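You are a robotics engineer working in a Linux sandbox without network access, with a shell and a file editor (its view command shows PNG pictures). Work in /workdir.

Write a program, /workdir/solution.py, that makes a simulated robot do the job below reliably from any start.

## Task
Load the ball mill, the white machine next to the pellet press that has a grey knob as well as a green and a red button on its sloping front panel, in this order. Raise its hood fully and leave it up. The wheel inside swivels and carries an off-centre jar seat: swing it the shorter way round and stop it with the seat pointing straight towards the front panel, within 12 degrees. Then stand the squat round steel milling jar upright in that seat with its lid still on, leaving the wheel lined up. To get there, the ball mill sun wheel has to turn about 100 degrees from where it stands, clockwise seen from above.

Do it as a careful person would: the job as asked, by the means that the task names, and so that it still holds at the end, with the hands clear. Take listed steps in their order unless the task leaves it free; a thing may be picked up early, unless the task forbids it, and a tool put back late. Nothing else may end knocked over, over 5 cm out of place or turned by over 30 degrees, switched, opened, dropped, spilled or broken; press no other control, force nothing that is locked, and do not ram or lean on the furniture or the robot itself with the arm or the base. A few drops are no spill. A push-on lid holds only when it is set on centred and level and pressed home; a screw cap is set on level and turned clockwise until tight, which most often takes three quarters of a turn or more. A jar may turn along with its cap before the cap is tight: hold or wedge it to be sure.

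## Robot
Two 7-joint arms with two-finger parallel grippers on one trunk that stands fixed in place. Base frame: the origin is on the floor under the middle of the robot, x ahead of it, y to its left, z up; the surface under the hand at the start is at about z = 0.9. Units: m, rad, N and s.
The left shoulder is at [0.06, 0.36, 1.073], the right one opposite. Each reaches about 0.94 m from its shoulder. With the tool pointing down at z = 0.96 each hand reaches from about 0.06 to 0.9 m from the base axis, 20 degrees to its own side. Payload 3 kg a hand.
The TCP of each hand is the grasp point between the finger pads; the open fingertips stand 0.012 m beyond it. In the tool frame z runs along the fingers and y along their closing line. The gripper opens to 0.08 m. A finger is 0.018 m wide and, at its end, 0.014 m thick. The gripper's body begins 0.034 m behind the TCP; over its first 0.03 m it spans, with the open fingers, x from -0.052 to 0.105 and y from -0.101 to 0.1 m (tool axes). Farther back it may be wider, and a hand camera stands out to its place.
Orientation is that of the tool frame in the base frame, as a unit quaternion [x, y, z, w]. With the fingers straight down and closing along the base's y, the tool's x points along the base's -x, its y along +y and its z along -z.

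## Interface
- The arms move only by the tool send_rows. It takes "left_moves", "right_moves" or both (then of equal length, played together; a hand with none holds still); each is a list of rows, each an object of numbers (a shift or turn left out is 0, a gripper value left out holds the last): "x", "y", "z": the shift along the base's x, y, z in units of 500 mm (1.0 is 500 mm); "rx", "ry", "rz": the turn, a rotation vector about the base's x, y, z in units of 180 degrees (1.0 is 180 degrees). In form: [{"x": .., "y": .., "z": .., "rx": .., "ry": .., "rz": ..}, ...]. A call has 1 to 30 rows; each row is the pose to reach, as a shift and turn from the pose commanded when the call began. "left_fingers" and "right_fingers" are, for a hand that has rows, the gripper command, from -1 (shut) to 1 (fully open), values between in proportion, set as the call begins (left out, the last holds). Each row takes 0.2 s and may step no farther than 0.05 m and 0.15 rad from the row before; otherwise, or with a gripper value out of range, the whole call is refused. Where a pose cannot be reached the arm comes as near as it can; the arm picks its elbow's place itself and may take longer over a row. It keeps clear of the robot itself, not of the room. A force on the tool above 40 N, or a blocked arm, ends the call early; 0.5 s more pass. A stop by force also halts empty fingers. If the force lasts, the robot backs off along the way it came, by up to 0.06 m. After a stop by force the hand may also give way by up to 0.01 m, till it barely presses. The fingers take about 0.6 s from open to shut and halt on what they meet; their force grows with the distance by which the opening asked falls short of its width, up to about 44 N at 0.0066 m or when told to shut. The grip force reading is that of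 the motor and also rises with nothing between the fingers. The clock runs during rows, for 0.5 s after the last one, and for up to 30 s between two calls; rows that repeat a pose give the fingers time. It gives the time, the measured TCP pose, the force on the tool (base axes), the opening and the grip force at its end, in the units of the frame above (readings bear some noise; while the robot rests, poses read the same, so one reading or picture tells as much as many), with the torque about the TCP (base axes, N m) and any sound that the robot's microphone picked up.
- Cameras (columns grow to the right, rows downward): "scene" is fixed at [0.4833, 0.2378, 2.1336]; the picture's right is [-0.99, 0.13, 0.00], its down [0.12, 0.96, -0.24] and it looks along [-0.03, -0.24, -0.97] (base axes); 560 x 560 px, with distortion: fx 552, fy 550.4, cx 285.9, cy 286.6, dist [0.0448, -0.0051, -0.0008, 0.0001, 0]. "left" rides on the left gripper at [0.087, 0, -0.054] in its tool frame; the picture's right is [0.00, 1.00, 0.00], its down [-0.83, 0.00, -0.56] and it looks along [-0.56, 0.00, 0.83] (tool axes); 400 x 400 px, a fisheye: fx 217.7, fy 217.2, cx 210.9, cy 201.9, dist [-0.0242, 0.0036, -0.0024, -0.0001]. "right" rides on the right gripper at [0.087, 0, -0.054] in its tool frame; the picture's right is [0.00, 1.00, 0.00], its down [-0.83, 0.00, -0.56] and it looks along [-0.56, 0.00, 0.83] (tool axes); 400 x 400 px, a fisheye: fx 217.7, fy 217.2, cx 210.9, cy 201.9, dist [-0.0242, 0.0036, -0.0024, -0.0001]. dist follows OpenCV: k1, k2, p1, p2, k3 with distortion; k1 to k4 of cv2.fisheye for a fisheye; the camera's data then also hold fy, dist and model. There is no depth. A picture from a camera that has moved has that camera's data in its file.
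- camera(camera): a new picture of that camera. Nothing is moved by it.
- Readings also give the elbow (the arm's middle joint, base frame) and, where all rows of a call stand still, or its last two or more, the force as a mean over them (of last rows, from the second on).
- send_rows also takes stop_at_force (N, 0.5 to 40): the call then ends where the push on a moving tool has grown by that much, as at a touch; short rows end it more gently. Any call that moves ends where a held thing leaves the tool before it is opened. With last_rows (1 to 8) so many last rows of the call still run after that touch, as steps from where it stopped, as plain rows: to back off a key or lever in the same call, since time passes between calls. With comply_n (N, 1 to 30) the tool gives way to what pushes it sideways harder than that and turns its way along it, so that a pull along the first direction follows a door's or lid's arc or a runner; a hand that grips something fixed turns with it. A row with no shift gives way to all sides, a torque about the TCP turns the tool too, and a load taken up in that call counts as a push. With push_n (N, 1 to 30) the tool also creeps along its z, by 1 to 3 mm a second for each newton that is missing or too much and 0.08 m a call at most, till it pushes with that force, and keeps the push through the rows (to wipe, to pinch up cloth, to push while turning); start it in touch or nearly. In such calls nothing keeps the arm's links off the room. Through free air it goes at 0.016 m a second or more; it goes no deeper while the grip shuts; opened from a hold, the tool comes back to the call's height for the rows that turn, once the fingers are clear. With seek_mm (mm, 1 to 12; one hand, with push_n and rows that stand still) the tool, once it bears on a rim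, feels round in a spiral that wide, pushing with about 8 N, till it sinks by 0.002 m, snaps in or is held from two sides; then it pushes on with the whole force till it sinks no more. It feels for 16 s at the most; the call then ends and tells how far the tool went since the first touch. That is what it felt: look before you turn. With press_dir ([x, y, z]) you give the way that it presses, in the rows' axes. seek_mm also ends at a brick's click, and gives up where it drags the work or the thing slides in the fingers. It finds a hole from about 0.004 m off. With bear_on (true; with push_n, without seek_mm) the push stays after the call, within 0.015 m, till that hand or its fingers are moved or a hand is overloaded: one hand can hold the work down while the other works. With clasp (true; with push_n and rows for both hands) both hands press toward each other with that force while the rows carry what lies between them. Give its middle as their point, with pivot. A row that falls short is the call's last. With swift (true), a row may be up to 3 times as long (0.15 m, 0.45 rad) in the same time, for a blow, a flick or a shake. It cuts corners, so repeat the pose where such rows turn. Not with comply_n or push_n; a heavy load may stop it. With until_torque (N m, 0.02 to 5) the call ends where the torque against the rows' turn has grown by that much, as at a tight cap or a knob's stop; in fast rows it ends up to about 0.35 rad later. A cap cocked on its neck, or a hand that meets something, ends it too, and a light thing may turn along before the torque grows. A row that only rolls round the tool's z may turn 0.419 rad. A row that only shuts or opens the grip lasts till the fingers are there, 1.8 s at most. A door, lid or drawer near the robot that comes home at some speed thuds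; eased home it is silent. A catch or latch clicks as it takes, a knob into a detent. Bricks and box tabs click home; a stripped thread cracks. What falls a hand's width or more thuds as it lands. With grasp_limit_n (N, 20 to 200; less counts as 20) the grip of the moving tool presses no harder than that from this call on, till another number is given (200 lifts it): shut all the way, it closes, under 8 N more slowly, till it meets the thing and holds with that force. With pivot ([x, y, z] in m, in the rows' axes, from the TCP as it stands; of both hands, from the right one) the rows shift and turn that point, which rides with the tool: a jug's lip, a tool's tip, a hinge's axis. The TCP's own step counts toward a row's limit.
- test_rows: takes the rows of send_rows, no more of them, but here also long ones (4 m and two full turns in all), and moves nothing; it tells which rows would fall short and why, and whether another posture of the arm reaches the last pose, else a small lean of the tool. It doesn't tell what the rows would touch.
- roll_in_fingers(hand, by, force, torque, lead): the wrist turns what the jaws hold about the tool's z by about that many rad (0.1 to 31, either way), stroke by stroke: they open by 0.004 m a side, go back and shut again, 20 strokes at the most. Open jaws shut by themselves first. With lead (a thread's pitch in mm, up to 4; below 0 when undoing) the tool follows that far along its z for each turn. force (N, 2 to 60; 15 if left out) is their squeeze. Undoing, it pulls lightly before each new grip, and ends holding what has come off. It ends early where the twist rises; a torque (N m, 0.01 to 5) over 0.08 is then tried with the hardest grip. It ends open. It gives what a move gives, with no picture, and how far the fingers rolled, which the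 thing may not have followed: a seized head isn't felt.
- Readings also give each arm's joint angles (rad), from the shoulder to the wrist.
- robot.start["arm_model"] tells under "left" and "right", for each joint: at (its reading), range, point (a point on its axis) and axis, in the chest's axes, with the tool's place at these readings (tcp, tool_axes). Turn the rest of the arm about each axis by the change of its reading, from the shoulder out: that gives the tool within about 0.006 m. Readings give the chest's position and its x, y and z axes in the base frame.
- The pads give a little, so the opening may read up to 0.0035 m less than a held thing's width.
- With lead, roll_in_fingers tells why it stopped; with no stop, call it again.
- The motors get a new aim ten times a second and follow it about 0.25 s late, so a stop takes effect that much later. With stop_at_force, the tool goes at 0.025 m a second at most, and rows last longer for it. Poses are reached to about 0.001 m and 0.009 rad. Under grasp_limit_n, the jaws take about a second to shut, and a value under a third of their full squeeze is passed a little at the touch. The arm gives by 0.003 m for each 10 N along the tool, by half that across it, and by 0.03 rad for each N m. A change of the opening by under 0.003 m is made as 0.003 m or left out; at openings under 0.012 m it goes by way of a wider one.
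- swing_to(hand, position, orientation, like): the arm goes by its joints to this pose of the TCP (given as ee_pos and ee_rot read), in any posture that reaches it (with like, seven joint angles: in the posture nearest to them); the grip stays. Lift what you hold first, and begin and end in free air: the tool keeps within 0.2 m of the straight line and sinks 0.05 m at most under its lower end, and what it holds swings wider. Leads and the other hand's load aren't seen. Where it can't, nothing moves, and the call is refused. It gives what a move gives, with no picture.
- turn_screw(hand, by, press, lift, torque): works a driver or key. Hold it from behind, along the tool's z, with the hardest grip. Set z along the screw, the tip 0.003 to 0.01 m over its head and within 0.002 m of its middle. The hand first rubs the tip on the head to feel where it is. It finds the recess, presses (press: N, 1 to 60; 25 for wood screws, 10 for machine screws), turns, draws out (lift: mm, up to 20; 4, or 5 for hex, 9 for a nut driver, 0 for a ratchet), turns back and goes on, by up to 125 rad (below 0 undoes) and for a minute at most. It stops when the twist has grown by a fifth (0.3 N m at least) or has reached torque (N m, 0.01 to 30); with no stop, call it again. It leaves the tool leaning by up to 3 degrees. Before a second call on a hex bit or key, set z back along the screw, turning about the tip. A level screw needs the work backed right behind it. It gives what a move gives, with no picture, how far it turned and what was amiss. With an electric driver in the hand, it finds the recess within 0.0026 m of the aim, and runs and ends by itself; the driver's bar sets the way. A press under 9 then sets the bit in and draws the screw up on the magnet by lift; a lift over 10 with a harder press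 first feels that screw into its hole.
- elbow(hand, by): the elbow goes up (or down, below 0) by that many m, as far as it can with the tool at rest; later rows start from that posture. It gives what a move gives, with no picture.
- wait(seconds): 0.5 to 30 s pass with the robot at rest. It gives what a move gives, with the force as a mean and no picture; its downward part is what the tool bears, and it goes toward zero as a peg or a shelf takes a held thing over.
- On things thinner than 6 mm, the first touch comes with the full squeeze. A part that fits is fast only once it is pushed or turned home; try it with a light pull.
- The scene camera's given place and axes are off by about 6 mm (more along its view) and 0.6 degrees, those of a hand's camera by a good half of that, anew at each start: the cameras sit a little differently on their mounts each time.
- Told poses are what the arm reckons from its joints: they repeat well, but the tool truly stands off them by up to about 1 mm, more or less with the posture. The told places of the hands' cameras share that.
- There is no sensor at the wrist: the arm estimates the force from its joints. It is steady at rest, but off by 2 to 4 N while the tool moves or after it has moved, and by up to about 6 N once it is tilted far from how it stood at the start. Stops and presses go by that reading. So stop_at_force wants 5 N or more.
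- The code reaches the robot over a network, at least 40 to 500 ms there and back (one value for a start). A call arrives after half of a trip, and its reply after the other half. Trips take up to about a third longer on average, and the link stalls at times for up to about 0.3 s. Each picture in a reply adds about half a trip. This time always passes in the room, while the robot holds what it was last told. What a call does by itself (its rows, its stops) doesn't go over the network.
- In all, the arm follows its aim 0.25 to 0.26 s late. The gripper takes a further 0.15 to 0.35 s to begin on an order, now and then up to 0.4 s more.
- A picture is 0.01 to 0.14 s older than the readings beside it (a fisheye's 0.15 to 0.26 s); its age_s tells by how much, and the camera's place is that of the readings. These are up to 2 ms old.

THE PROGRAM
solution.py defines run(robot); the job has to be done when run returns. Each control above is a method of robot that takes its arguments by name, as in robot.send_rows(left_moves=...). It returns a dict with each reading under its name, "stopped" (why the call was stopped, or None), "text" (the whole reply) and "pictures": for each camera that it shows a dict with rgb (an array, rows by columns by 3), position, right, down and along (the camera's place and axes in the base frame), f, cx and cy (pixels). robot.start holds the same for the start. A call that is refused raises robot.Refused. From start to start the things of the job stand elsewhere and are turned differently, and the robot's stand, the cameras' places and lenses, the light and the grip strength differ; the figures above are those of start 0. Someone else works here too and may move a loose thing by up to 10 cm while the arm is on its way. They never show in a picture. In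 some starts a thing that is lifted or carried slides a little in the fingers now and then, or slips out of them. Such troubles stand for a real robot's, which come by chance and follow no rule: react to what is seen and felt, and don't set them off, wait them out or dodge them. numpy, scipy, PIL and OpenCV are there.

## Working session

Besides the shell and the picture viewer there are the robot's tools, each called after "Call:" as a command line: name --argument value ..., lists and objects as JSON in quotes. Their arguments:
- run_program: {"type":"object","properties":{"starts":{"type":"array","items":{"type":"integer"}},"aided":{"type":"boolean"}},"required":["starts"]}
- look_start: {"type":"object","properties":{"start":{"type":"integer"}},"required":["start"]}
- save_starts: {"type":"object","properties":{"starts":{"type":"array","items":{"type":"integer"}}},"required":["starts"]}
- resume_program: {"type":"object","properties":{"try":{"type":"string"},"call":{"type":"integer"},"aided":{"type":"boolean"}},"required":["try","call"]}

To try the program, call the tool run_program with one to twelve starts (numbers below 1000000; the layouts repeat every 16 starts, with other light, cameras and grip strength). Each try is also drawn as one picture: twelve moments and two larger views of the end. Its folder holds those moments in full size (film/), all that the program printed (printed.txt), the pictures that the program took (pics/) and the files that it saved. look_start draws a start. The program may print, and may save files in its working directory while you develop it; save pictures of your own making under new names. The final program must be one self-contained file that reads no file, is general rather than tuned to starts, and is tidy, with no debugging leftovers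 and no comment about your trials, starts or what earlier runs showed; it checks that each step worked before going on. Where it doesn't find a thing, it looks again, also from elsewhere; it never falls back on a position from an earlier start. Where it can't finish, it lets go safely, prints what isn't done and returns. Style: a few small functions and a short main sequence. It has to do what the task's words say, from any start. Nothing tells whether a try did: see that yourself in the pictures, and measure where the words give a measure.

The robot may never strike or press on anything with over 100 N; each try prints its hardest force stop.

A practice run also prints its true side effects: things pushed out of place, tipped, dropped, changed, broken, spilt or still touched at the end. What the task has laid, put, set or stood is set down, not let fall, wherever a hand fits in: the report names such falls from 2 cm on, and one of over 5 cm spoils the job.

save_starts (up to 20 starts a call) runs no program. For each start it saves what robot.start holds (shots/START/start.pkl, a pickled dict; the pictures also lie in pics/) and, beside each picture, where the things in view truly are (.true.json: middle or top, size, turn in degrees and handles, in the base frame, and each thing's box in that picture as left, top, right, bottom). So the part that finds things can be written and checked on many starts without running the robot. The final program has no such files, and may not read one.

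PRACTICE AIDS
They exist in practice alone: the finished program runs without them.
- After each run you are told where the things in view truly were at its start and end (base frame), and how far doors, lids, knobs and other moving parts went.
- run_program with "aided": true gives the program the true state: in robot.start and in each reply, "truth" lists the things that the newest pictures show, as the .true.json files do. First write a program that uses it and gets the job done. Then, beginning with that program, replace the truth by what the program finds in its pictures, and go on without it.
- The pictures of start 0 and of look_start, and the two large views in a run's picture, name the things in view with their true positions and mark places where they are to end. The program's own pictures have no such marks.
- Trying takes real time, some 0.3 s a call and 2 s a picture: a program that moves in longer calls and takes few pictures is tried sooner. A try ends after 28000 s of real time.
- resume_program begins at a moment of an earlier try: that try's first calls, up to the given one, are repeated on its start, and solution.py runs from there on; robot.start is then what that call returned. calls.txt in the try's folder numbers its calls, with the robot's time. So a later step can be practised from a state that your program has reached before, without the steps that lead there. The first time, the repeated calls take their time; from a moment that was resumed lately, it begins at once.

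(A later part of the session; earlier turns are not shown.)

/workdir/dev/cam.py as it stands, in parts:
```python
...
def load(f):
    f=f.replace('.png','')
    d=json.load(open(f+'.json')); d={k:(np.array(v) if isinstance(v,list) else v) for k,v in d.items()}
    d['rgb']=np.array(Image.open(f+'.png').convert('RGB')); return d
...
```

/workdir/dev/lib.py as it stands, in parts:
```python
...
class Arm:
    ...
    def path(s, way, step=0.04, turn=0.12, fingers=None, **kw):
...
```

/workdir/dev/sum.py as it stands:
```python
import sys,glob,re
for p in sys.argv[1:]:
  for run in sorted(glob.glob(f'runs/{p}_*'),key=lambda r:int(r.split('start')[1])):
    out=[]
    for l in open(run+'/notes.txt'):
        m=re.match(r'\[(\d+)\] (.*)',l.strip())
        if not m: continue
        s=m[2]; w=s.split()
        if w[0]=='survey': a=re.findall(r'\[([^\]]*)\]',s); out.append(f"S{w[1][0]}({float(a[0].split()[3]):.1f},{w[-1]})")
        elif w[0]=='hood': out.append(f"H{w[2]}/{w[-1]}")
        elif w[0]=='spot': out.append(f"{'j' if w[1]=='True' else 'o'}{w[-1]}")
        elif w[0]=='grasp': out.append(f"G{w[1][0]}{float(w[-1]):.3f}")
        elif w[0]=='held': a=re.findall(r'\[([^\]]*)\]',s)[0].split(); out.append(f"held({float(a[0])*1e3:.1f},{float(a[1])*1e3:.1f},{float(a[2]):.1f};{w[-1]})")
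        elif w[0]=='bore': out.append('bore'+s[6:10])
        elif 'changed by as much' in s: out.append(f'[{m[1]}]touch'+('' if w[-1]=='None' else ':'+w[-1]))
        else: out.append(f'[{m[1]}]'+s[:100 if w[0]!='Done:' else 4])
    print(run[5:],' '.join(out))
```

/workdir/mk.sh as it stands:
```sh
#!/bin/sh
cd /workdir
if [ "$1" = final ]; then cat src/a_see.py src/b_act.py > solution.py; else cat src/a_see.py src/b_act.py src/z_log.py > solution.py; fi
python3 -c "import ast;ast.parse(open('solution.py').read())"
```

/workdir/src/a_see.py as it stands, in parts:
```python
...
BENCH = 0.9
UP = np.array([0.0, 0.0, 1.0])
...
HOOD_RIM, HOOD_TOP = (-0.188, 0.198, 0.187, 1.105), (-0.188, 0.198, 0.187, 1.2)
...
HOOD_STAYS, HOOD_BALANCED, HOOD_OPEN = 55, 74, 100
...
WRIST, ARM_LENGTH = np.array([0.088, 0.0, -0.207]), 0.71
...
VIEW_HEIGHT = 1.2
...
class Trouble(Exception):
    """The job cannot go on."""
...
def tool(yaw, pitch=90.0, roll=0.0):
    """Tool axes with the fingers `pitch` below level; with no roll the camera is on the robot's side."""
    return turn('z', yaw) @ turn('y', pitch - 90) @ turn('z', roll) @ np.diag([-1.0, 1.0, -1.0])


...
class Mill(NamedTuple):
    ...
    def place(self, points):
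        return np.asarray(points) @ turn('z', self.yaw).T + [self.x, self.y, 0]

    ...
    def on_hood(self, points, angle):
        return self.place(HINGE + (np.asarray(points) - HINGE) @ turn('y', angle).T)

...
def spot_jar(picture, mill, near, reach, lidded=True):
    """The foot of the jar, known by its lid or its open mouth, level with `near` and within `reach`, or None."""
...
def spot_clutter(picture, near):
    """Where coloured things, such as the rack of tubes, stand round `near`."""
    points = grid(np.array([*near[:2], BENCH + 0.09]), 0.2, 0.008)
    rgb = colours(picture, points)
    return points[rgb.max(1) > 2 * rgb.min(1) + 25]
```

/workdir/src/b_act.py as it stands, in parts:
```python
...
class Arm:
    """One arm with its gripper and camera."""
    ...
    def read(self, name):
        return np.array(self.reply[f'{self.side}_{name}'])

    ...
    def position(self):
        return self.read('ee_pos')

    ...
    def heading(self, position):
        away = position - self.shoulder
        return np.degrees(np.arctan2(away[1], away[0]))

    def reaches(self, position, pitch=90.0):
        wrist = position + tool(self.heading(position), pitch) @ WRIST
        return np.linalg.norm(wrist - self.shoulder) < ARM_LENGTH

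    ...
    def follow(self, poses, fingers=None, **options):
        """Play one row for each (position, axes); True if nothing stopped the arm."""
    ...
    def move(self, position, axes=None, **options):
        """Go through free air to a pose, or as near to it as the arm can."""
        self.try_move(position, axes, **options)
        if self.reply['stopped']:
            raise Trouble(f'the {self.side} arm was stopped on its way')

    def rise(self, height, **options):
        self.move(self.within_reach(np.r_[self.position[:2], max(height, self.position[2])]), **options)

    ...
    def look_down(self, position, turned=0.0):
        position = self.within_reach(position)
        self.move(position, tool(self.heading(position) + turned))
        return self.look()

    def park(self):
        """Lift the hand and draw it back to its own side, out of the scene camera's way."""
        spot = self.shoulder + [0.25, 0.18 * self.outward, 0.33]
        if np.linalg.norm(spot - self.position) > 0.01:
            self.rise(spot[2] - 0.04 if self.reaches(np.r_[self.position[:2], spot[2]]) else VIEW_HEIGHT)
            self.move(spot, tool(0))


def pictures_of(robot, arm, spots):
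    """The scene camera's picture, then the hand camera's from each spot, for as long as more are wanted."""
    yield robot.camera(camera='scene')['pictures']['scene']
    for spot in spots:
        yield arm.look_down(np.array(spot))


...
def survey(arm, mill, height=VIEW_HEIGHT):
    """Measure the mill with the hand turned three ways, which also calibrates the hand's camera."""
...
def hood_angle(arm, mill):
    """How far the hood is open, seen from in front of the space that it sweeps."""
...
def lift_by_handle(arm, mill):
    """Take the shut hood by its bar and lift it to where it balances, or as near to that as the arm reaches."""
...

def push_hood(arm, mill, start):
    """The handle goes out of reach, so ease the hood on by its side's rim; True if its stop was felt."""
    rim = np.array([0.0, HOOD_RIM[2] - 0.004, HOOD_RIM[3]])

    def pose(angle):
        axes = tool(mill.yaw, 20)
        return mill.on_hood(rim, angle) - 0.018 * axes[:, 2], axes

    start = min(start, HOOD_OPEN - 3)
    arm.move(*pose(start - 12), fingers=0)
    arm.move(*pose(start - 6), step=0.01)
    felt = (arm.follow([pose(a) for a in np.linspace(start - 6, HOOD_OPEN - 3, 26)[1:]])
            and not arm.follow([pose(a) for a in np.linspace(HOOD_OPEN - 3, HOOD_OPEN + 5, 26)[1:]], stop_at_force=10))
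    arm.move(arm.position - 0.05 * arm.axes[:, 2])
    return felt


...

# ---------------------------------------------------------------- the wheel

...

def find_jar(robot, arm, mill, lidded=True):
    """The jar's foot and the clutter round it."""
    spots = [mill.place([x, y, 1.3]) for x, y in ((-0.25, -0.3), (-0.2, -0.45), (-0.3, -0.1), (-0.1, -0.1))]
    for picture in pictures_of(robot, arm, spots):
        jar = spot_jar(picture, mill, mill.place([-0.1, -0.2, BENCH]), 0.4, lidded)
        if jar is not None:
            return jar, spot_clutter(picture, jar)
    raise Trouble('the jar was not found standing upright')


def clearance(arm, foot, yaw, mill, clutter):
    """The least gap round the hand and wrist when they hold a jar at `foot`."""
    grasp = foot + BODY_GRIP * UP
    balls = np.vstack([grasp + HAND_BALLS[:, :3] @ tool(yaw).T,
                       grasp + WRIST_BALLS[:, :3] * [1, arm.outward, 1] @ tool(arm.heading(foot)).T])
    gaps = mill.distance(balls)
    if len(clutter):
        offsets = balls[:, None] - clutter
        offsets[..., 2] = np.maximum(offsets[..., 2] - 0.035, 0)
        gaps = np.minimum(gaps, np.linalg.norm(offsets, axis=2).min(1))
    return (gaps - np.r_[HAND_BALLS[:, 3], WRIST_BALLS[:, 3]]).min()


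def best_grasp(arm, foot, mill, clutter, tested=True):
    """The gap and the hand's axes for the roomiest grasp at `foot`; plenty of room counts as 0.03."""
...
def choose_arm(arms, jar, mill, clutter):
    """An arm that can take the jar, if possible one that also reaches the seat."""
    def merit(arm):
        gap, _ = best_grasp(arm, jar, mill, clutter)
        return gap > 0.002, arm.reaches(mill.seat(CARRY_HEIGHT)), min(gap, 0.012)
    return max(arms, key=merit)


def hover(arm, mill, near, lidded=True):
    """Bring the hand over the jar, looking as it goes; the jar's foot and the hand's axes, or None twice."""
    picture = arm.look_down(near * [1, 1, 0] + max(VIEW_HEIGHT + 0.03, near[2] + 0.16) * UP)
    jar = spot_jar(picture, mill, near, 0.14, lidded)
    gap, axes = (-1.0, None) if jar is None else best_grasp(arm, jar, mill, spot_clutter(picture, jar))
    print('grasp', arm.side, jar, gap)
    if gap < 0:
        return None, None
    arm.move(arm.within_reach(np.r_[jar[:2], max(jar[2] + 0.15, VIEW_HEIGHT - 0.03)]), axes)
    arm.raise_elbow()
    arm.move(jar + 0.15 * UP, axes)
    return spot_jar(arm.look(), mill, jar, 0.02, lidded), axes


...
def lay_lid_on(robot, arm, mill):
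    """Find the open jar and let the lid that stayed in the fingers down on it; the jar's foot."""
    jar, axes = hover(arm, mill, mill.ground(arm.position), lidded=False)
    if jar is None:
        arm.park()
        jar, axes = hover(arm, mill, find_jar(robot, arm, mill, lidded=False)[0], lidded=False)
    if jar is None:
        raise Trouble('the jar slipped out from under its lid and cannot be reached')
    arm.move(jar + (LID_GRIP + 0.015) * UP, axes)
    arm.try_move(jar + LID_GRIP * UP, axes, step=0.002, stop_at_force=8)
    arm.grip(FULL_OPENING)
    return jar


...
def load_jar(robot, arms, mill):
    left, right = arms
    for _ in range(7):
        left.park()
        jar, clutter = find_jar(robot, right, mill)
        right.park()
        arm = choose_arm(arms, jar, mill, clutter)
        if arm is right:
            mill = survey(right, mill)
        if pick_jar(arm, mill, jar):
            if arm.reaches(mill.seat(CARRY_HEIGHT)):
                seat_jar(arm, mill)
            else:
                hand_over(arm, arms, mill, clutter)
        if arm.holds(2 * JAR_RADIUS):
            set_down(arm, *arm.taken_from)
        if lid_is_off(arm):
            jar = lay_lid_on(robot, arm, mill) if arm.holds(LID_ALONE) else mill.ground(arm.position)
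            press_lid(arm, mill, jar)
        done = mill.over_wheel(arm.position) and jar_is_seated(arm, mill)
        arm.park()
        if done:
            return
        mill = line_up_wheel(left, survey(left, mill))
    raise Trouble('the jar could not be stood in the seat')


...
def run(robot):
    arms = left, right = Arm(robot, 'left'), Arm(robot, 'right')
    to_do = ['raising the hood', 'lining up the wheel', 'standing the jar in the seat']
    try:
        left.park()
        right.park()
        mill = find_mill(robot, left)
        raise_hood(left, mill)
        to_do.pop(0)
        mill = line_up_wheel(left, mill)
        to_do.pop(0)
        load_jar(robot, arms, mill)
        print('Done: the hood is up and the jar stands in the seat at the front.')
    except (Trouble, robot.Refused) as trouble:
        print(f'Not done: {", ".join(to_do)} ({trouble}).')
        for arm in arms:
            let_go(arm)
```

```bash
cd /workdir && python3 - <<'E'
s=open('src/b_act.py').read()
def rep(a,b):
    global s
    assert s.count(a)==1,(a,s.count(a))
    s=s.replace(a,b)
rep('''        spot = self.shoulder + [0.25, 0.18 * self.outward, 0.33]
        if np.linalg.norm(spot - self.position) > 0.01:
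            self.rise(spot[2] - 0.04 if self.reaches(np.r_[self.position[:2], spot[2]]) else VIEW_HEIGHT)
            self.move(spot, tool(0))
''','''        spot = self.shoulder + [0.25, 0.18 * self.outward, 0.35]
        if np.linalg.norm(spot - self.position) > 0.01:
            if self.position[2] < VIEW_HEIGHT:
                self.rise(VIEW_HEIGHT)
            self.rise(spot[2])
            self.move(spot, tool(0))
''')
rep(s[s.index('def push_hood'):s.index('# ---------------------------------------------------------------- the wheel')],
'''def push_hood(arms, mill, start):
    """The handle goes out of reach, so ease the hood on by the rim of its side; True if its stop was felt.

    The right arm does it where it can reach, since the press's pump lever stands close to the left one's way.
    """
    def rim(arm, angle):
        return mill.on_hood([0, arm.outward * (HOOD_RIM[2] - 0.004), HOOD_RIM[3]], angle)

    def pose(angle):
        axes = tool(arm.heading(rim(arm, HOOD_OPEN)), 20)
        return rim(arm, angle) - 0.018 * axes[:, 2], axes

    left, right = arms
    arm = right if right.reaches(rim(right, HOOD_OPEN + 2), 20) else left
    start = min(start, HOOD_OPEN - 3)
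    arm.move(*pose(start - 12), fingers=0)
    arm.move(*pose(start - 6), step=0.01)
    felt = (arm.follow([pose(a) for a in np.linspace(start - 6, HOOD_OPEN - 3, 26)[1:]])
            and not arm.follow([pose(a) for a in np.linspace(HOOD_OPEN - 3, HOOD_OPEN + 5, 31)[1:]], stop_at_force=10))
    arm.move(*pose(start - 12))
    right.park()
    return felt


def raise_hood(arms, mill):
    at_stop = False
    for _ in range(7):
        angle = hood_angle(arms[0], mill)
        if at_stop and angle > HOOD_OPEN - 3:
            return
        if angle < HOOD_STAYS / 2:
            lift_by_handle(arms[0], mill)
        else:
            at_stop = push_hood(arms, mill, angle)
    raise Trouble('the hood would not go all the way up')


''')
rep('raise_hood(left, mill)','raise_hood(arms, mill)')
rep(s[s.index('def find_jar'):s.index('def clearance')],
'''def look_closer(arm, mill, near, lidded=True):
    """The jar's foot, or None, and the clutter round it, as the hand's camera sees them from above `near`."""
    picture = arm.look_down(near * [1, 1, 0] + max(VIEW_HEIGHT + 0.03, near[2] + 0.16) * UP)
    jar = spot_jar(picture, mill, near, 0.14, lidded)
    return jar, spot_clutter(picture, near if jar is None else jar)


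def find_jar(robot, arm, mill, lidded=True):
    """The jar's foot and the clutter round it."""
    arm.park()
    spots = [mill.place([x, y, 1.3]) for x, y in ((-0.25, -0.3), (-0.2, -0.45), (-0.3, -0.1), (-0.1, -0.1))]
    for picture in pictures_of(robot, arm, spots):
        near = spot_jar(picture, mill, mill.place([-0.1, -0.2, BENCH]), 0.4, lidded)
        if near is not None:
            jar, clutter = look_closer(arm, mill, near, lidded)
            if jar is not None:
                return jar, clutter
    raise Trouble('the jar was not found standing upright')


''')
rep('''    picture = arm.look_down(near * [1, 1, 0] + max(VIEW_HEIGHT + 0.03, near[2] + 0.16) * UP)
    jar = spot_jar(picture, mill, near, 0.14, lidded)
    gap, axes = (-1.0, None) if jar is None else best_grasp(arm, jar, mill, spot_clutter(picture, jar))
''','''    jar, clutter = look_closer(arm, mill, near, lidded)
    gap, axes = (-1.0, None) if jar is None else best_grasp(arm, jar, mill, clutter)
''')
rep('''        arm.park()
        jar, axes = hover(arm, mill, find_jar(''','''        jar, axes = hover(arm, mill, find_jar(''')
rep('''        left.park()
        jar, clutter = find_jar(robot, right, mill)
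        right.park()
        arm = choose_arm(arms, jar, mill, clutter)
        if arm is right:
            mill = survey(right, mill)
''','''        jar, clutter = find_jar(robot, left, mill)
        arm = choose_arm(arms, jar, mill, clutter)
        if arm is right:
            left.park()
            mill = survey(right, mill)
''')
rep('''        gap, _ = best_grasp(arm, jar, mill, clutter)
        return gap''','''        gap, _ = best_grasp(arm, jar, mill, clutter)
        print('merit', arm.side, gap)
        return gap''')
open('src/b_act.py','w').write(s)
t=open('dev/sum.py').read()
t=t.replace("        elif w[0]=='bore'","        elif w[0]=='merit': out.append(f'm{w[1][0]}{float(w[2]):.3f}')\n        elif w[0]=='bore'")
open('dev/sum.py','w').write(t)
E
./mk.sh; python3 - <<'E'
import sys; sys.path.insert(0,'/workdir/dev')
exec(open('/workdir/src/a_see.py').read()); exec(open('/workdir/src/b_act.py').read())
import pickle
class R: start=pickle.load(open('/workdir/shots/0/start.pkl','rb'))
L,Rr=Arm(R,'left'),Arm(R,'right')
for W in ((.61,.13),(.71,.23),(.66,.08),(.71,.08),(.66,.18),(.66,.03),(.71,.03)):
    m=Mill(*W,0,0); o=[]
    for a in (L,Rr):
        p=m.on_hood([0,a.outward*.183,1.105],102); o.append(round(float(np.linalg.norm(p+tool(a.heading(p),20)@WRIST-a.shoulder)),3)); o.append(round(a.heading(p)))
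    print(W,o)
E
```

```text
(0.61, 0.13) [0.62, -3, 0.672, 21]
(0.71, 0.23) [0.714, 3, 0.796, 24]
(0.66, 0.08) [0.671, -7, 0.701, 17]
(0.71, 0.08) [0.718, -6, 0.747, 16]
(0.66, 0.18) [0.665, 0, 0.733, 23]
(0.66, 0.03) [0.677, -10, 0.689, 14]
(0.71, 0.03) [0.724, -9, 0.735, 13]
```

Call:
run_program --starts '[30,27,28,22,19,32,37,40]' --aided true

```text
start 30: the program ran to its end; ended at 180 s after 96 calls; force stops 0; side effects: none; picture: runs/034_start30/film.png
truly, at the start (base frame, m): ball mill hood middle [0.664, 0.03, 1.164], turned to -0.0 degrees (shut 0.0, open 100.0); ball mill sun wheel middle [0.66, 0.032, 1.086], turned to 100.0 degrees (shut 0.0, open 360.0); milling jar middle [0.36, -0.323, 0.926], turned -90.0 degrees; ball mill jar seat top [0.672, -0.039, 1.09], turned 10.0 degrees; pellet press pump lever middle [0.611, 0.439, 1.185], turned to -0.0 degrees (shut 0.0, open 38.0); pellet press guard door middle [0.544, 0.603, 1.143], turned to 0.0 degrees (shut 0.0, open 110.0); roller mixer motor switch middle [0.649, -0.315, 0.967], turned to -0.0 degrees (shut 0.0, open 36.0); sealed slurry tube cap middle [0.43, -0.488, 1.012], turned -90.0 degrees; pellet press ram middle [0.65, 0.61, 1.05], slid to -0.0 (shut 0.0, open 0.025); ball mill power switch middle [0.41, 0.18, 1.026], turned to -0.0 degrees (shut 0.0, open 36.0); sealed slurry tube cap middle [0.43, -0.538, 1.012], turned -90.0 degrees; roller mixer front roller middle [0.732, -0.452, 0.97], turned to 0.0 degrees (shut 0.0, open 360.0); pellet press release valve middle [0.52, 0.54, 0.97], turned to -0.0 degrees (shut 0.0, open 180.0); sealed slurry tube cap middle [0.43, -0.588, 1.012], turned -90.0 degrees; roller mixer rear roller middle [0.768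, -0.452, 0.97], turned to 0.0 degrees (shut 0.0, open 360.0); sealed slurry tube middle [0.43, -0.488, 0.955], turned -90.0 degrees
truly, at the end (base frame, m): ball mill hood middle [0.962, 0.03, 1.296], turned to 100.0 degrees (shut 0.0, open 100.0); ball mill sun wheel middle [0.662, 0.03, 1.086], turned to 1.7 degrees (shut 0.0, open 360.0); milling jar middle [0.591, 0.03, 1.117], turned -56.0 degrees; ball mill jar seat top [0.59, 0.028, 1.09], turned -88.0 degrees; pellet press guard door middle [0.544, 0.603, 1.143], turned to 0.0 degrees (shut 0.0, open 110.0); pellet press pump lever middle [0.611, 0.439, 1.185], turned to -0.0 degrees (shut 0.0, open 38.0); sealed slurry tube cap middle [0.43, -0.538, 1.012], turned -90.0 degrees; sealed slurry tube cap middle [0.43, -0.588, 1.012], turned -90.0 degrees; sealed slurry tube cap middle [0.43, -0.488, 1.012], turned -90.0 degrees
truly, parts that move: ball mill hood turns from 0 (shut) to 100 (open) degrees: -0 at the start, -0 to 100 on the way, 100 at the end; ball mill sun wheel turns from 0 (shut) to 360 (open) degrees: 100 at the start, 1.5 to 100 on the way, 1.7 at the end; pellet press pump lever turns from 0 (shut) to 38 (open) degrees: -0 at the start, -0 to -0 on the way, -0 at the end; pellet press guard door turns from 0 (shut) to 110 (open) degrees: 0 at the start, 0 to 0 on the way, 0 at the end; roller mixer motor switch turns from 0 (shut) to 36 (open) degrees: -0 at the start, -0 to -0 on the way, -0 at the end; pellet press ram slides from 0 (shut) to 25 (open) mm: -0 at the start, -0 to -0 on the way, -0 at the end; ball mill power switch turns from 0 (shut) to 36 (open) degrees: -0 at the start, -0 to -0 on the way, -0 at the end; roller mixer front roller turns from 0 (shut) to 360 (open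) degrees: 0 at the start, 0 to 0 on the way, 0 at the end

start 27: the program ran to its end; ended at 376 s after 279 calls; force stops 0; side effects: none; picture: runs/034_start27/film.png
truly, at the start (base frame, m): ball mill hood middle [0.664, 0.18, 1.164], turned to -0.0 degrees (shut 0.0, open 100.0); ball mill sun wheel middle [0.66, 0.182, 1.086], turned to 100.0 degrees (shut 0.0, open 360.0); milling jar middle [0.434, -0.08, 0.926], turned -90.0 degrees; ball mill jar seat top [0.672, 0.111, 1.09], turned 10.0 degrees; pellet press pump lever middle [0.611, 0.589, 1.185], turned to -0.0 degrees (shut 0.0, open 38.0); sealed slurry tube cap middle [0.504, -0.345, 1.012], turned -90.0 degrees; sealed slurry tube cap middle [0.504, -0.295, 1.012], turned -90.0 degrees; sealed slurry tube cap middle [0.504, -0.245, 1.012], turned -90.0 degrees; ball mill power switch middle [0.41, 0.33, 1.026], turned to -0.0 degrees (shut 0.0, open 36.0); bench centrifuge power switch middle [0.504, -0.57, 1.046], turned to -0.0 degrees (shut 0.0, open 36.0); ball mill speed knob middle [0.413, 0.24, 1.02], turned to 0.0 degrees (shut 0.0, open 180.0); sealed slurry tube middle [0.504, -0.295, 0.955], turned -90.0 degrees; sealed slurry tube middle [0.504, -0.245, 0.955], turned -90.0 degrees; roller mixer front roller middle [0.732, -0.302, 0.97], turned to 0.0 degrees (shut 0.0, open 360.0); tube rack middle [0.504, -0.32, 0.925], turned -90.0 degrees; roller mixer rear roller middle [0.768, -0.302, 0.97], turned to 0.0 degrees (shut 0.0, open 360.0)
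truly, at the end (base frame, m): ball mill hood middle [0.962, 0.18, 1.296], turned to 100.0 degrees (shut 0.0, open 100.0); ball mill sun wheel middle [0.662, 0.18, 1.086], turned to 1.4 degrees (shut 0.0, open 360.0); milling jar middle [0.434, -0.08, 0.926], turned -90.0 degrees; ball mill jar seat top [0.59, 0.178, 1.09], turned -89.0 degrees; pellet press pump lever middle [0.611, 0.589, 1.185], turned to -0.0 degrees (shut 0.0, open 38.0); pellet press guard door middle [0.544, 0.753, 1.143], turned to 0.0 degrees (shut 0.0, open 110.0); bench centrifuge power switch middle [0.504, -0.57, 1.046], turned to -0.0 degrees (shut 0.0, open 36.0)
truly, parts that move: ball mill hood turns from 0 (shut) to 100 (open) degrees: -0 at the start, -0 to 100 on the way, 100 at the end; ball mill sun wheel turns from 0 (shut) to 360 (open) degrees: 100 at the start, 1.4 to 100 on the way, 1.4 at the end; pellet press pump lever turns from 0 (shut) to 38 (open) degrees: -0 at the start, -0 to -0 on the way, -0 at the end; ball mill power switch turns from 0 (shut) to 36 (open) degrees: -0 at the start, -0 to -0 on the way, -0 at the end; bench centrifuge power switch turns from 0 (shut) to 36 (open) degrees: -0 at the start, -0 to -0 on the way, -0 at the end; ball mill speed knob turns from 0 (shut) to 180 (open) degrees: 0 at the start, 0 to 0 on the way, 0 at the end; roller mixer front roller turns from 0 (shut) to 360 (open) degrees: 0 at the start, 0 to 0 on the way, 0 at the end; roller mixer rear roller turns from 0 (shut) to 360 (open) degrees: 0 at the start, 0 to 0 on the way, 0 at the end

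start 28: the program ran to its end; ended at 168 s after 95 calls; force stops 0; side effects: none; picture: runs/034_start28/film.png
truly, at the start (base frame, m): ball mill hood middle [0.664, 0.08, 1.164], turned to -0.0 degrees (shut 0.0, open 100.0); ball mill sun wheel middle [0.66, 0.082, 1.086], turned to 100.0 degrees (shut 0.0, open 360.0); milling jar middle [0.401, -0.18, 0.926], turned -90.0 degrees; ball mill jar seat top [0.672, 0.011, 1.09], turned 10.0 degrees; pellet press pump lever middle [0.611, 0.489, 1.185], turned to -0.0 degrees (shut 0.0, open 38.0); sealed slurry tube cap middle [0.471, -0.345, 1.012], turned -90.0 degrees; sealed slurry tube cap middle [0.471, -0.395, 1.012], turned -90.0 degrees; sealed slurry tube cap middle [0.471, -0.445, 1.012], turned -90.0 degrees; pellet press guard door middle [0.544, 0.653, 1.143], turned to 0.0 degrees (shut 0.0, open 110.0); ball mill power switch middle [0.41, 0.23, 1.026], turned to -0.0 degrees (shut 0.0, open 36.0); roller mixer motor switch middle [0.649, -0.265, 0.967], turned to -0.0 degrees (shut 0.0, open 36.0); sealed slurry tube middle [0.471, -0.345, 0.955], turned -90.0 degrees; sealed slurry tube middle [0.471, -0.395, 0.955], turned -90.0 degrees; roller mixer front roller middle [0.732, -0.402, 0.97], turned to 0.0 degrees (shut 0.0, open 360.0); sealed slurry tube middle [0.471, -0.445, 0.955], turned -90.0 degrees; roller mixer rear roller middle [0.768, -0.402, 0.97], turned to 0.0 degrees (shut 0.0, open 360.0)
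truly, at the end (base frame, m): ball mill hood middle [0.962, 0.08, 1.296], turned to 100.0 degrees (shut 0.0, open 100.0); ball mill sun wheel middle [0.662, 0.08, 1.086], turned to -0.1 degrees (shut 0.0, open 360.0); milling jar middle [0.592, 0.081, 1.117], turned -164.0 degrees; ball mill jar seat top [0.59, 0.08, 1.09], turned -90.0 degrees; pellet press guard door middle [0.544, 0.653, 1.143], turned to 0.0 degrees (shut 0.0, open 110.0); pellet press pump lever middle [0.611, 0.489, 1.185], turned to -0.0 degrees (shut 0.0, open 38.0); bench centrifuge power switch middle [0.504, -0.67, 1.046], turned to -0.0 degrees (shut 0.0, open 36.0)
truly, parts that move: ball mill hood turns from 0 (shut) to 100 (open) degrees: -0 at the start, -0 to 100 on the way, 100 at the end; ball mill sun wheel turns from 0 (shut) to 360 (open) degrees: 100 at the start, -0.1 to 100 on the way, -0.1 at the end; pellet press pump lever turns from 0 (shut) to 38 (open) degrees: -0 at the start, -0 to -0 on the way, -0 at the end; pellet press guard door turns from 0 (shut) to 110 (open) degrees: 0 at the start, 0 to 0 on the way, 0 at the end; ball mill power switch turns from 0 (shut) to 36 (open) degrees: -0 at the start, -0 to -0 on the way, -0 at the end; roller mixer motor switch turns from 0 (shut) to 36 (open) degrees: -0 at the start, -0 to -0 on the way, -0 at the end; roller mixer front roller turns from 0 (shut) to 360 (open) degrees: 0 at the start, 0 to 0 on the way, 0 at the end; roller mixer rear roller turns from 0 (shut) to 360 (open) degrees: 0 at the start, 0 to 0 on the way, 0 at the end

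start 22: the program ran to its end; ended at 391 s after 275 calls; force stops 0; side effects: none; picture: runs/034_start22/film.png
truly, at the start (base frame, m): ball mill hood middle [0.714, 0.08, 1.164], turned to -0.0 degrees (shut 0.0, open 100.0); ball mill sun wheel middle [0.71, 0.082, 1.086], turned to 100.0 degrees (shut 0.0, open 360.0); milling jar middle [0.499, -0.18, 0.926], turned -90.0 degrees; ball mill jar seat top [0.722, 0.011, 1.09], turned 10.0 degrees; pellet press pump lever middle [0.661, 0.489, 1.185], turned to -0.0 degrees (shut 0.0, open 38.0); sealed slurry tube cap middle [0.569, -0.345, 1.012], turned -90.0 degrees; sealed slurry tube cap middle [0.569, -0.395, 1.012], turned -90.0 degrees; sealed slurry tube cap middle [0.569, -0.445, 1.012], turned -90.0 degrees; ball mill power switch middle [0.46, 0.23, 1.026], turned to -0.0 degrees (shut 0.0, open 36.0); pellet press guard door middle [0.594, 0.653, 1.143], turned to 0.0 degrees (shut 0.0, open 110.0); sealed slurry tube middle [0.569, -0.345, 0.955], turned -90.0 degrees; sealed slurry tube middle [0.569, -0.395, 0.955], turned -90.0 degrees; sealed slurry tube middle [0.569, -0.445, 0.955], turned -90.0 degrees; roller mixer motor switch middle [0.699, -0.265, 0.967], turned to -0.0 degrees (shut 0.0, open 36.0); ball mill speed knob middle [0.463, 0.14, 1.02], turned to 0.0 degrees (shut 0.0, open 180.0); tube rack middle [0.569, -0.42, 0.925], turned -90.0 degrees
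truly, at the end (base frame, m): ball mill hood middle [1.012, 0.08, 1.296], turned to 100.0 degrees (shut 0.0, open 100.0); ball mill sun wheel middle [0.712, 0.08, 1.086], turned to 1.6 degrees (shut 0.0, open 360.0); milling jar middle [0.499, -0.18, 0.926], turned -90.0 degrees; ball mill jar seat top [0.64, 0.078, 1.09], turned -88.0 degrees; pellet press guard door middle [0.594, 0.653, 1.143], turned to 0.0 degrees (shut 0.0, open 110.0); pellet press pump lever middle [0.661, 0.489, 1.185], turned to -0.0 degrees (shut 0.0, open 38.0)
truly, parts that move: ball mill hood turns from 0 (shut) to 100 (open) degrees: -0 at the start, -0 to 100 on the way, 100 at the end; ball mill sun wheel turns from 0 (shut) to 360 (open) degrees: 100 at the start, 1.6 to 100 on the way, 1.6 at the end; pellet press pump lever turns from 0 (shut) to 38 (open) degrees: -0 at the start, -0 to -0 on the way, -0 at the end; ball mill power switch turns from 0 (shut) to 36 (open) degrees: -0 at the start, -0 to -0 on the way, -0 at the end; pellet press guard door turns from 0 (shut) to 110 (open) degrees: 0 at the start, 0 to 0 on the way, 0 at the end; roller mixer motor switch turns from 0 (shut) to 36 (open) degrees: -0 at the start, -0 to -0 on the way, -0 at the end; ball mill speed knob turns from 0 (shut) to 180 (open) degrees: 0 at the start, 0 to 0 on the way, 0 at the end; roller mixer front roller turns from 0 (shut) to 360 (open) degrees: 0 at the start, 0 to 0 on the way, 0 at the end

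start 19: the program ran to its end; ended at 190 s after 94 calls; force stops 0; side effects: none; picture: runs/034_start19/film.png
truly, at the start (base frame, m): ball mill hood middle [0.714, 0.23, 1.164], turned to -0.0 degrees (shut 0.0, open 100.0); ball mill sun wheel middle [0.71, 0.232, 1.086], turned to 100.0 degrees (shut 0.0, open 360.0); milling jar middle [0.41, -0.133, 0.926], turned -90.0 degrees; ball mill jar seat top [0.722, 0.161, 1.09], turned 10.0 degrees; ball mill power switch middle [0.46, 0.38, 1.026], turned to -0.0 degrees (shut 0.0, open 36.0); bench centrifuge power switch middle [0.554, -0.52, 1.046], turned to -0.0 degrees (shut 0.0, open 36.0); sealed slurry tube cap middle [0.48, -0.348, 1.012], turned -90.0 degrees; sealed slurry tube cap middle [0.48, -0.398, 1.012], turned -90.0 degrees; ball mill speed knob middle [0.463, 0.29, 1.02], turned to 0.0 degrees (shut 0.0, open 180.0); sealed slurry tube cap middle [0.48, -0.298, 1.012], turned -90.0 degrees; pellet press pump lever middle [0.661, 0.639, 1.185], turned to -0.0 degrees (shut 0.0, open 38.0); sealed slurry tube middle [0.48, -0.348, 0.955], turned -90.0 degrees; sealed slurry tube middle [0.48, -0.398, 0.955], turned -90.0 degrees; sealed slurry tube middle [0.48, -0.298, 0.955], turned -90.0 degrees; ball mill start button middle [0.455, 0.18, 0.998], slid to -0.0 (shut 0.0, open 0.003); bench centrifuge start button middle [0.549, -0.62, 1.016], slid to -0.0 (shut 0.0, open 0.003)
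truly, at the end (base frame, m): ball mill hood middle [1.012, 0.23, 1.296], turned to 100.0 degrees (shut 0.0, open 100.0); ball mill sun wheel middle [0.712, 0.23, 1.086], turned to 3.5 degrees (shut 0.0, open 360.0); milling jar middle [0.639, 0.225, 1.117], turned -47.0 degrees; ball mill jar seat top [0.64, 0.226, 1.09], turned -86.0 degrees; pellet press pump lever middle [0.661, 0.639, 1.185], turned to -0.0 degrees (shut 0.0, open 38.0); bench centrifuge power switch middle [0.554, -0.52, 1.046], turned to -0.0 degrees (shut 0.0, open 36.0)
truly, parts that move: ball mill hood turns from 0 (shut) to 100 (open) degrees: -0 at the start, -0 to 100 on the way, 100 at the end; ball mill sun wheel turns from 0 (shut) to 360 (open) degrees: 100 at the start, 3.4 to 100 on the way, 3.5 at the end; ball mill power switch turns from 0 (shut) to 36 (open) degrees: -0 at the start, -0 to -0 on the way, -0 at the end; bench centrifuge power switch turns from 0 (shut) to 36 (open) degrees: -0 at the start, -0 to -0 on the way, -0 at the end; ball mill speed knob turns from 0 (shut) to 180 (open) degrees: 0 at the start, 0 to 0 on the way, 0 at the end; pellet press pump lever turns from 0 (shut) to 38 (open) degrees: -0 at the start, -0 to -0 on the way, -0 at the end; ball mill start button slides from 0 (shut) to 3 (open) mm: -0 at the start, -0 to -0 on the way, -0 at the end; bench centrifuge start button slides from 0 (shut) to 3 (open) mm: -0 at the start, -0 to -0 on the way, -0 at the end

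start 32: the program ran to its end; ended at 179 s after 96 calls; force stops 0; side effects: none; picture: runs/034_start32/film.png
truly, at the start (base frame, m): ball mill hood middle [0.614, 0.13, 1.164], turned to -0.0 degrees (shut 0.0, open 100.0); ball mill sun wheel middle [0.61, 0.132, 1.086], turned to 100.0 degrees (shut 0.0, open 360.0); milling jar middle [0.31, -0.203, 0.926], turned -90.0 degrees; ball mill jar seat top [0.622, 0.061, 1.09], turned 10.0 degrees; pellet press pump lever middle [0.561, 0.539, 1.185], turned to -0.0 degrees (shut 0.0, open 38.0); sealed slurry tube cap middle [0.38, -0.368, 1.012], turned -90.0 degrees; roller mixer front roller middle [0.682, -0.352, 0.97], turned to 0.0 degrees (shut 0.0, open 360.0); sealed slurry tube cap middle [0.38, -0.418, 1.012], turned -90.0 degrees; ball mill power switch middle [0.36, 0.28, 1.026], turned to -0.0 degrees (shut 0.0, open 36.0); roller mixer rear roller middle [0.718, -0.352, 0.97], turned to 0.0 degrees (shut 0.0, open 360.0); sealed slurry tube cap middle [0.38, -0.468, 1.012], turned -90.0 degrees; roller mixer motor switch middle [0.599, -0.215, 0.967], turned to -0.0 degrees (shut 0.0, open 36.0); bench centrifuge power switch middle [0.454, -0.62, 1.046], turned to -0.0 degrees (shut 0.0, open 36.0); roller mixer middle [0.699, -0.32, 0.955], turned -90.0 degrees; pellet press guard door middle [0.494, 0.703, 1.143], turned to 0.0 degrees (shut 0.0, open 110.0); powder jar middle [0.797, -0.222, 1.595], turned -76.0 degrees
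truly, at the end (base frame, m): ball mill hood middle [0.912, 0.13, 1.296], turned to 100.0 degrees (shut 0.0, open 100.0); ball mill sun wheel middle [0.612, 0.13, 1.086], turned to 0.8 degrees (shut 0.0, open 360.0); milling jar middle [0.539, 0.127, 1.117], turned -50.0 degrees; ball mill jar seat top [0.54, 0.129, 1.09], turned -89.0 degrees; pellet press pump lever middle [0.561, 0.539, 1.185], turned to -0.0 degrees (shut 0.0, open 38.0); bench centrifuge power switch middle [0.454, -0.62, 1.046], turned to -0.0 degrees (shut 0.0, open 36.0); sealed slurry tube cap middle [0.38, -0.468, 1.012], turned -90.0 degrees; sealed slurry tube cap middle [0.38, -0.418, 1.012], turned -90.0 degrees
truly, parts that move: ball mill hood turns from 0 (shut) to 100 (open) degrees: -0 at the start, -0 to 100 on the way, 100 at the end; ball mill sun wheel turns from 0 (shut) to 360 (open) degrees: 100 at the start, 0.8 to 100 on the way, 0.8 at the end; pellet press pump lever turns from 0 (shut) to 38 (open) degrees: -0 at the start, -0 to -0 on the way, -0 at the end; roller mixer front roller turns from 0 (shut) to 360 (open) degrees: 0 at the start, 0 to 0 on the way, 0 at the end; ball mill power switch turns from 0 (shut) to 36 (open) degrees: -0 at the start, -0 to -0 on the way, -0 at the end; roller mixer rear roller turns from 0 (shut) to 360 (open) degrees: 0 at the start, 0 to 0 on the way, 0 at the end; roller mixer motor switch turns from 0 (shut) to 36 (open) degrees: -0 at the start, -0 to -0 on the way, -0 at the end; bench centrifuge power switch turns from 0 (shut) to 36 (open) degrees: -0 at the start, -0 to -0 on the way, -0 at the end

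start 37: the program ran to its end; ended at 179 s after 96 calls; force stops 0; side effects: none; picture: runs/034_start37/film.png
truly, at the start (base frame, m): ball mill hood middle [0.664, 0.08, 1.164], turned to -0.0 degrees (shut 0.0, open 100.0); ball mill sun wheel middle [0.66, 0.082, 1.086], turned to 100.0 degrees (shut 0.0, open 360.0); milling jar middle [0.307, -0.18, 0.926], turned -90.0 degrees; ball mill jar seat top [0.672, 0.011, 1.09], turned 10.0 degrees; pellet press pump lever middle [0.611, 0.489, 1.185], turned to -0.0 degrees (shut 0.0, open 38.0); pellet press guard door middle [0.544, 0.653, 1.143], turned to 0.0 degrees (shut 0.0, open 110.0); ball mill power switch middle [0.41, 0.23, 1.026], turned to -0.0 degrees (shut 0.0, open 36.0); sealed slurry tube cap middle [0.377, -0.345, 1.012], turned -90.0 degrees; sealed slurry tube cap middle [0.377, -0.395, 1.012], turned -90.0 degrees; roller mixer motor switch middle [0.649, -0.265, 0.967], turned to -0.0 degrees (shut 0.0, open 36.0); sealed slurry tube cap middle [0.377, -0.445, 1.012], turned -90.0 degrees; roller mixer front roller middle [0.732, -0.402, 0.97], turned to 0.0 degrees (shut 0.0, open 360.0); roller mixer rear roller middle [0.768, -0.402, 0.97], turned to 0.0 degrees (shut 0.0, open 360.0); ball mill speed knob middle [0.413, 0.14, 1.02], turned to 0.0 degrees (shut 0.0, open 180.0); roller mixer middle [0.749, -0.37, 0.955], turned -90.0 degrees; pellet press ram middle [0.65, 0.66, 1.05], slid to -0.0 (shut 0.0, open 0.025)
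truly, at the end (base frame, m): ball mill hood middle [0.962, 0.08, 1.296], turned to 100.0 degrees (shut 0.0, open 100.0); ball mill sun wheel middle [0.662, 0.08, 1.086], turned to -0.3 degrees (shut 0.0, open 360.0); milling jar middle [0.591, 0.079, 1.117], turned -29.0 degrees; ball mill jar seat top [0.59, 0.08, 1.09], turned -90.0 degrees; pellet press guard door middle [0.544, 0.653, 1.143], turned to 0.0 degrees (shut 0.0, open 110.0); pellet press pump lever middle [0.611, 0.489, 1.185], turned to -0.0 degrees (shut 0.0, open 38.0); sealed slurry tube cap middle [0.377, -0.445, 1.012], turned -90.0 degrees; sealed slurry tube cap middle [0.377, -0.395, 1.012], turned -90.0 degrees; bench centrifuge power switch middle [0.504, -0.67, 1.046], turned to -0.0 degrees (shut 0.0, open 36.0)
truly, parts that move: ball mill hood turns from 0 (shut) to 100 (open) degrees: -0 at the start, -0 to 100 on the way, 100 at the end; ball mill sun wheel turns from 0 (shut) to 360 (open) degrees: 100 at the start, -0.3 to 100 on the way, -0.3 at the end; pellet press pump lever turns from 0 (shut) to 38 (open) degrees: -0 at the start, -0 to -0 on the way, -0 at the end; pellet press guard door turns from 0 (shut) to 110 (open) degrees: 0 at the start, 0 to 0 on the way, 0 at the end; ball mill power switch turns from 0 (shut) to 36 (open) degrees: -0 at the start, -0 to -0 on the way, -0 at the end; roller mixer motor switch turns from 0 (shut) to 36 (open) degrees: -0 at the start, -0 to -0 on the way, -0 at the end; roller mixer front roller turns from 0 (shut) to 360 (open) degrees: 0 at the start, 0 to 0 on the way, 0 at the end; roller mixer rear roller turns from 0 (shut) to 360 (open) degrees: 0 at the start, 0 to 0 on the way, 0 at the end

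start 40: the program ran to its end; ended at 177 s after 94 calls; force stops 0; side effects: none; picture: runs/034_start40/film.png
truly, at the start (base frame, m): ball mill hood middle [0.664, 0.18, 1.164], turned to -0.0 degrees (shut 0.0, open 100.0); ball mill sun wheel middle [0.66, 0.182, 1.086], turned to 100.0 degrees (shut 0.0, open 360.0); milling jar middle [0.36, -0.273, 0.926], turned -90.0 degrees; ball mill jar seat top [0.672, 0.111, 1.09], turned 10.0 degrees; pellet press pump lever middle [0.611, 0.589, 1.185], turned to -0.0 degrees (shut 0.0, open 38.0); ball mill power switch middle [0.41, 0.33, 1.026], turned to -0.0 degrees (shut 0.0, open 36.0); sealed slurry tube cap middle [0.43, -0.438, 1.012], turned -90.0 degrees; bench centrifuge power switch middle [0.504, -0.57, 1.046], turned to -0.0 degrees (shut 0.0, open 36.0); ball mill speed knob middle [0.413, 0.24, 1.02], turned to 0.0 degrees (shut 0.0, open 180.0); sealed slurry tube cap middle [0.43, -0.488, 1.012], turned -90.0 degrees; sealed slurry tube cap middle [0.43, -0.538, 1.012], turned -90.0 degrees; roller mixer front roller middle [0.732, -0.302, 0.97], turned to 0.0 degrees (shut 0.0, open 360.0); sealed slurry tube middle [0.43, -0.438, 0.955], turned -90.0 degrees; roller mixer rear roller middle [0.768, -0.302, 0.97], turned to 0.0 degrees (shut 0.0, open 360.0); roller mixer motor switch middle [0.649, -0.165, 0.967], turned to -0.0 degrees (shut 0.0, open 36.0); sealed slurry tube middle [0.43, -0.488, 0.955], turned -90.0 degrees
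truly, at the end (base frame, m): ball mill hood middle [0.962, 0.18, 1.296], turned to 100.0 degrees (shut 0.0, open 100.0); ball mill sun wheel middle [0.662, 0.18, 1.086], turned to 1.3 degrees (shut 0.0, open 360.0); milling jar middle [0.591, 0.179, 1.117], turned -45.0 degrees; ball mill jar seat top [0.59, 0.178, 1.09], turned -89.0 degrees; pellet press pump lever middle [0.611, 0.589, 1.185], turned to -0.0 degrees (shut 0.0, open 38.0); pellet press guard door middle [0.544, 0.753, 1.143], turned to 0.0 degrees (shut 0.0, open 110.0); bench centrifuge power switch middle [0.504, -0.57, 1.046], turned to -0.0 degrees (shut 0.0, open 36.0); sealed slurry tube cap middle [0.43, -0.538, 1.012], turned -90.0 degrees; sealed slurry tube cap middle [0.43, -0.488, 1.012], turned -90.0 degrees; sealed slurry tube cap middle [0.43, -0.438, 1.012], turned -90.0 degrees
truly, parts that move: ball mill hood turns from 0 (shut) to 100 (open) degrees: -0 at the start, -0 to 100 on the way, 100 at the end; ball mill sun wheel turns from 0 (shut) to 360 (open) degrees: 100 at the start, 1.2 to 100 on the way, 1.3 at the end; pellet press pump lever turns from 0 (shut) to 38 (open) degrees: -0 at the start, -0 to -0 on the way, -0 at the end; ball mill power switch turns from 0 (shut) to 36 (open) degrees: -0 at the start, -0 to -0 on the way, -0 at the end; bench centrifuge power switch turns from 0 (shut) to 36 (open) degrees: -0 at the start, -0 to -0 on the way, -0 at the end; ball mill speed knob turns from 0 (shut) to 180 (open) degrees: 0 at the start, 0 to 0 on the way, 0 at the end; roller mixer front roller turns from 0 (shut) to 360 (open) degrees: 0 at the start, 0 to 0 on the way, 0 at the end; roller mixer rear roller turns from 0 (shut) to 360 (open) degrees: 0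 at the start, 0 to 0 on the way, 0 at the end
```

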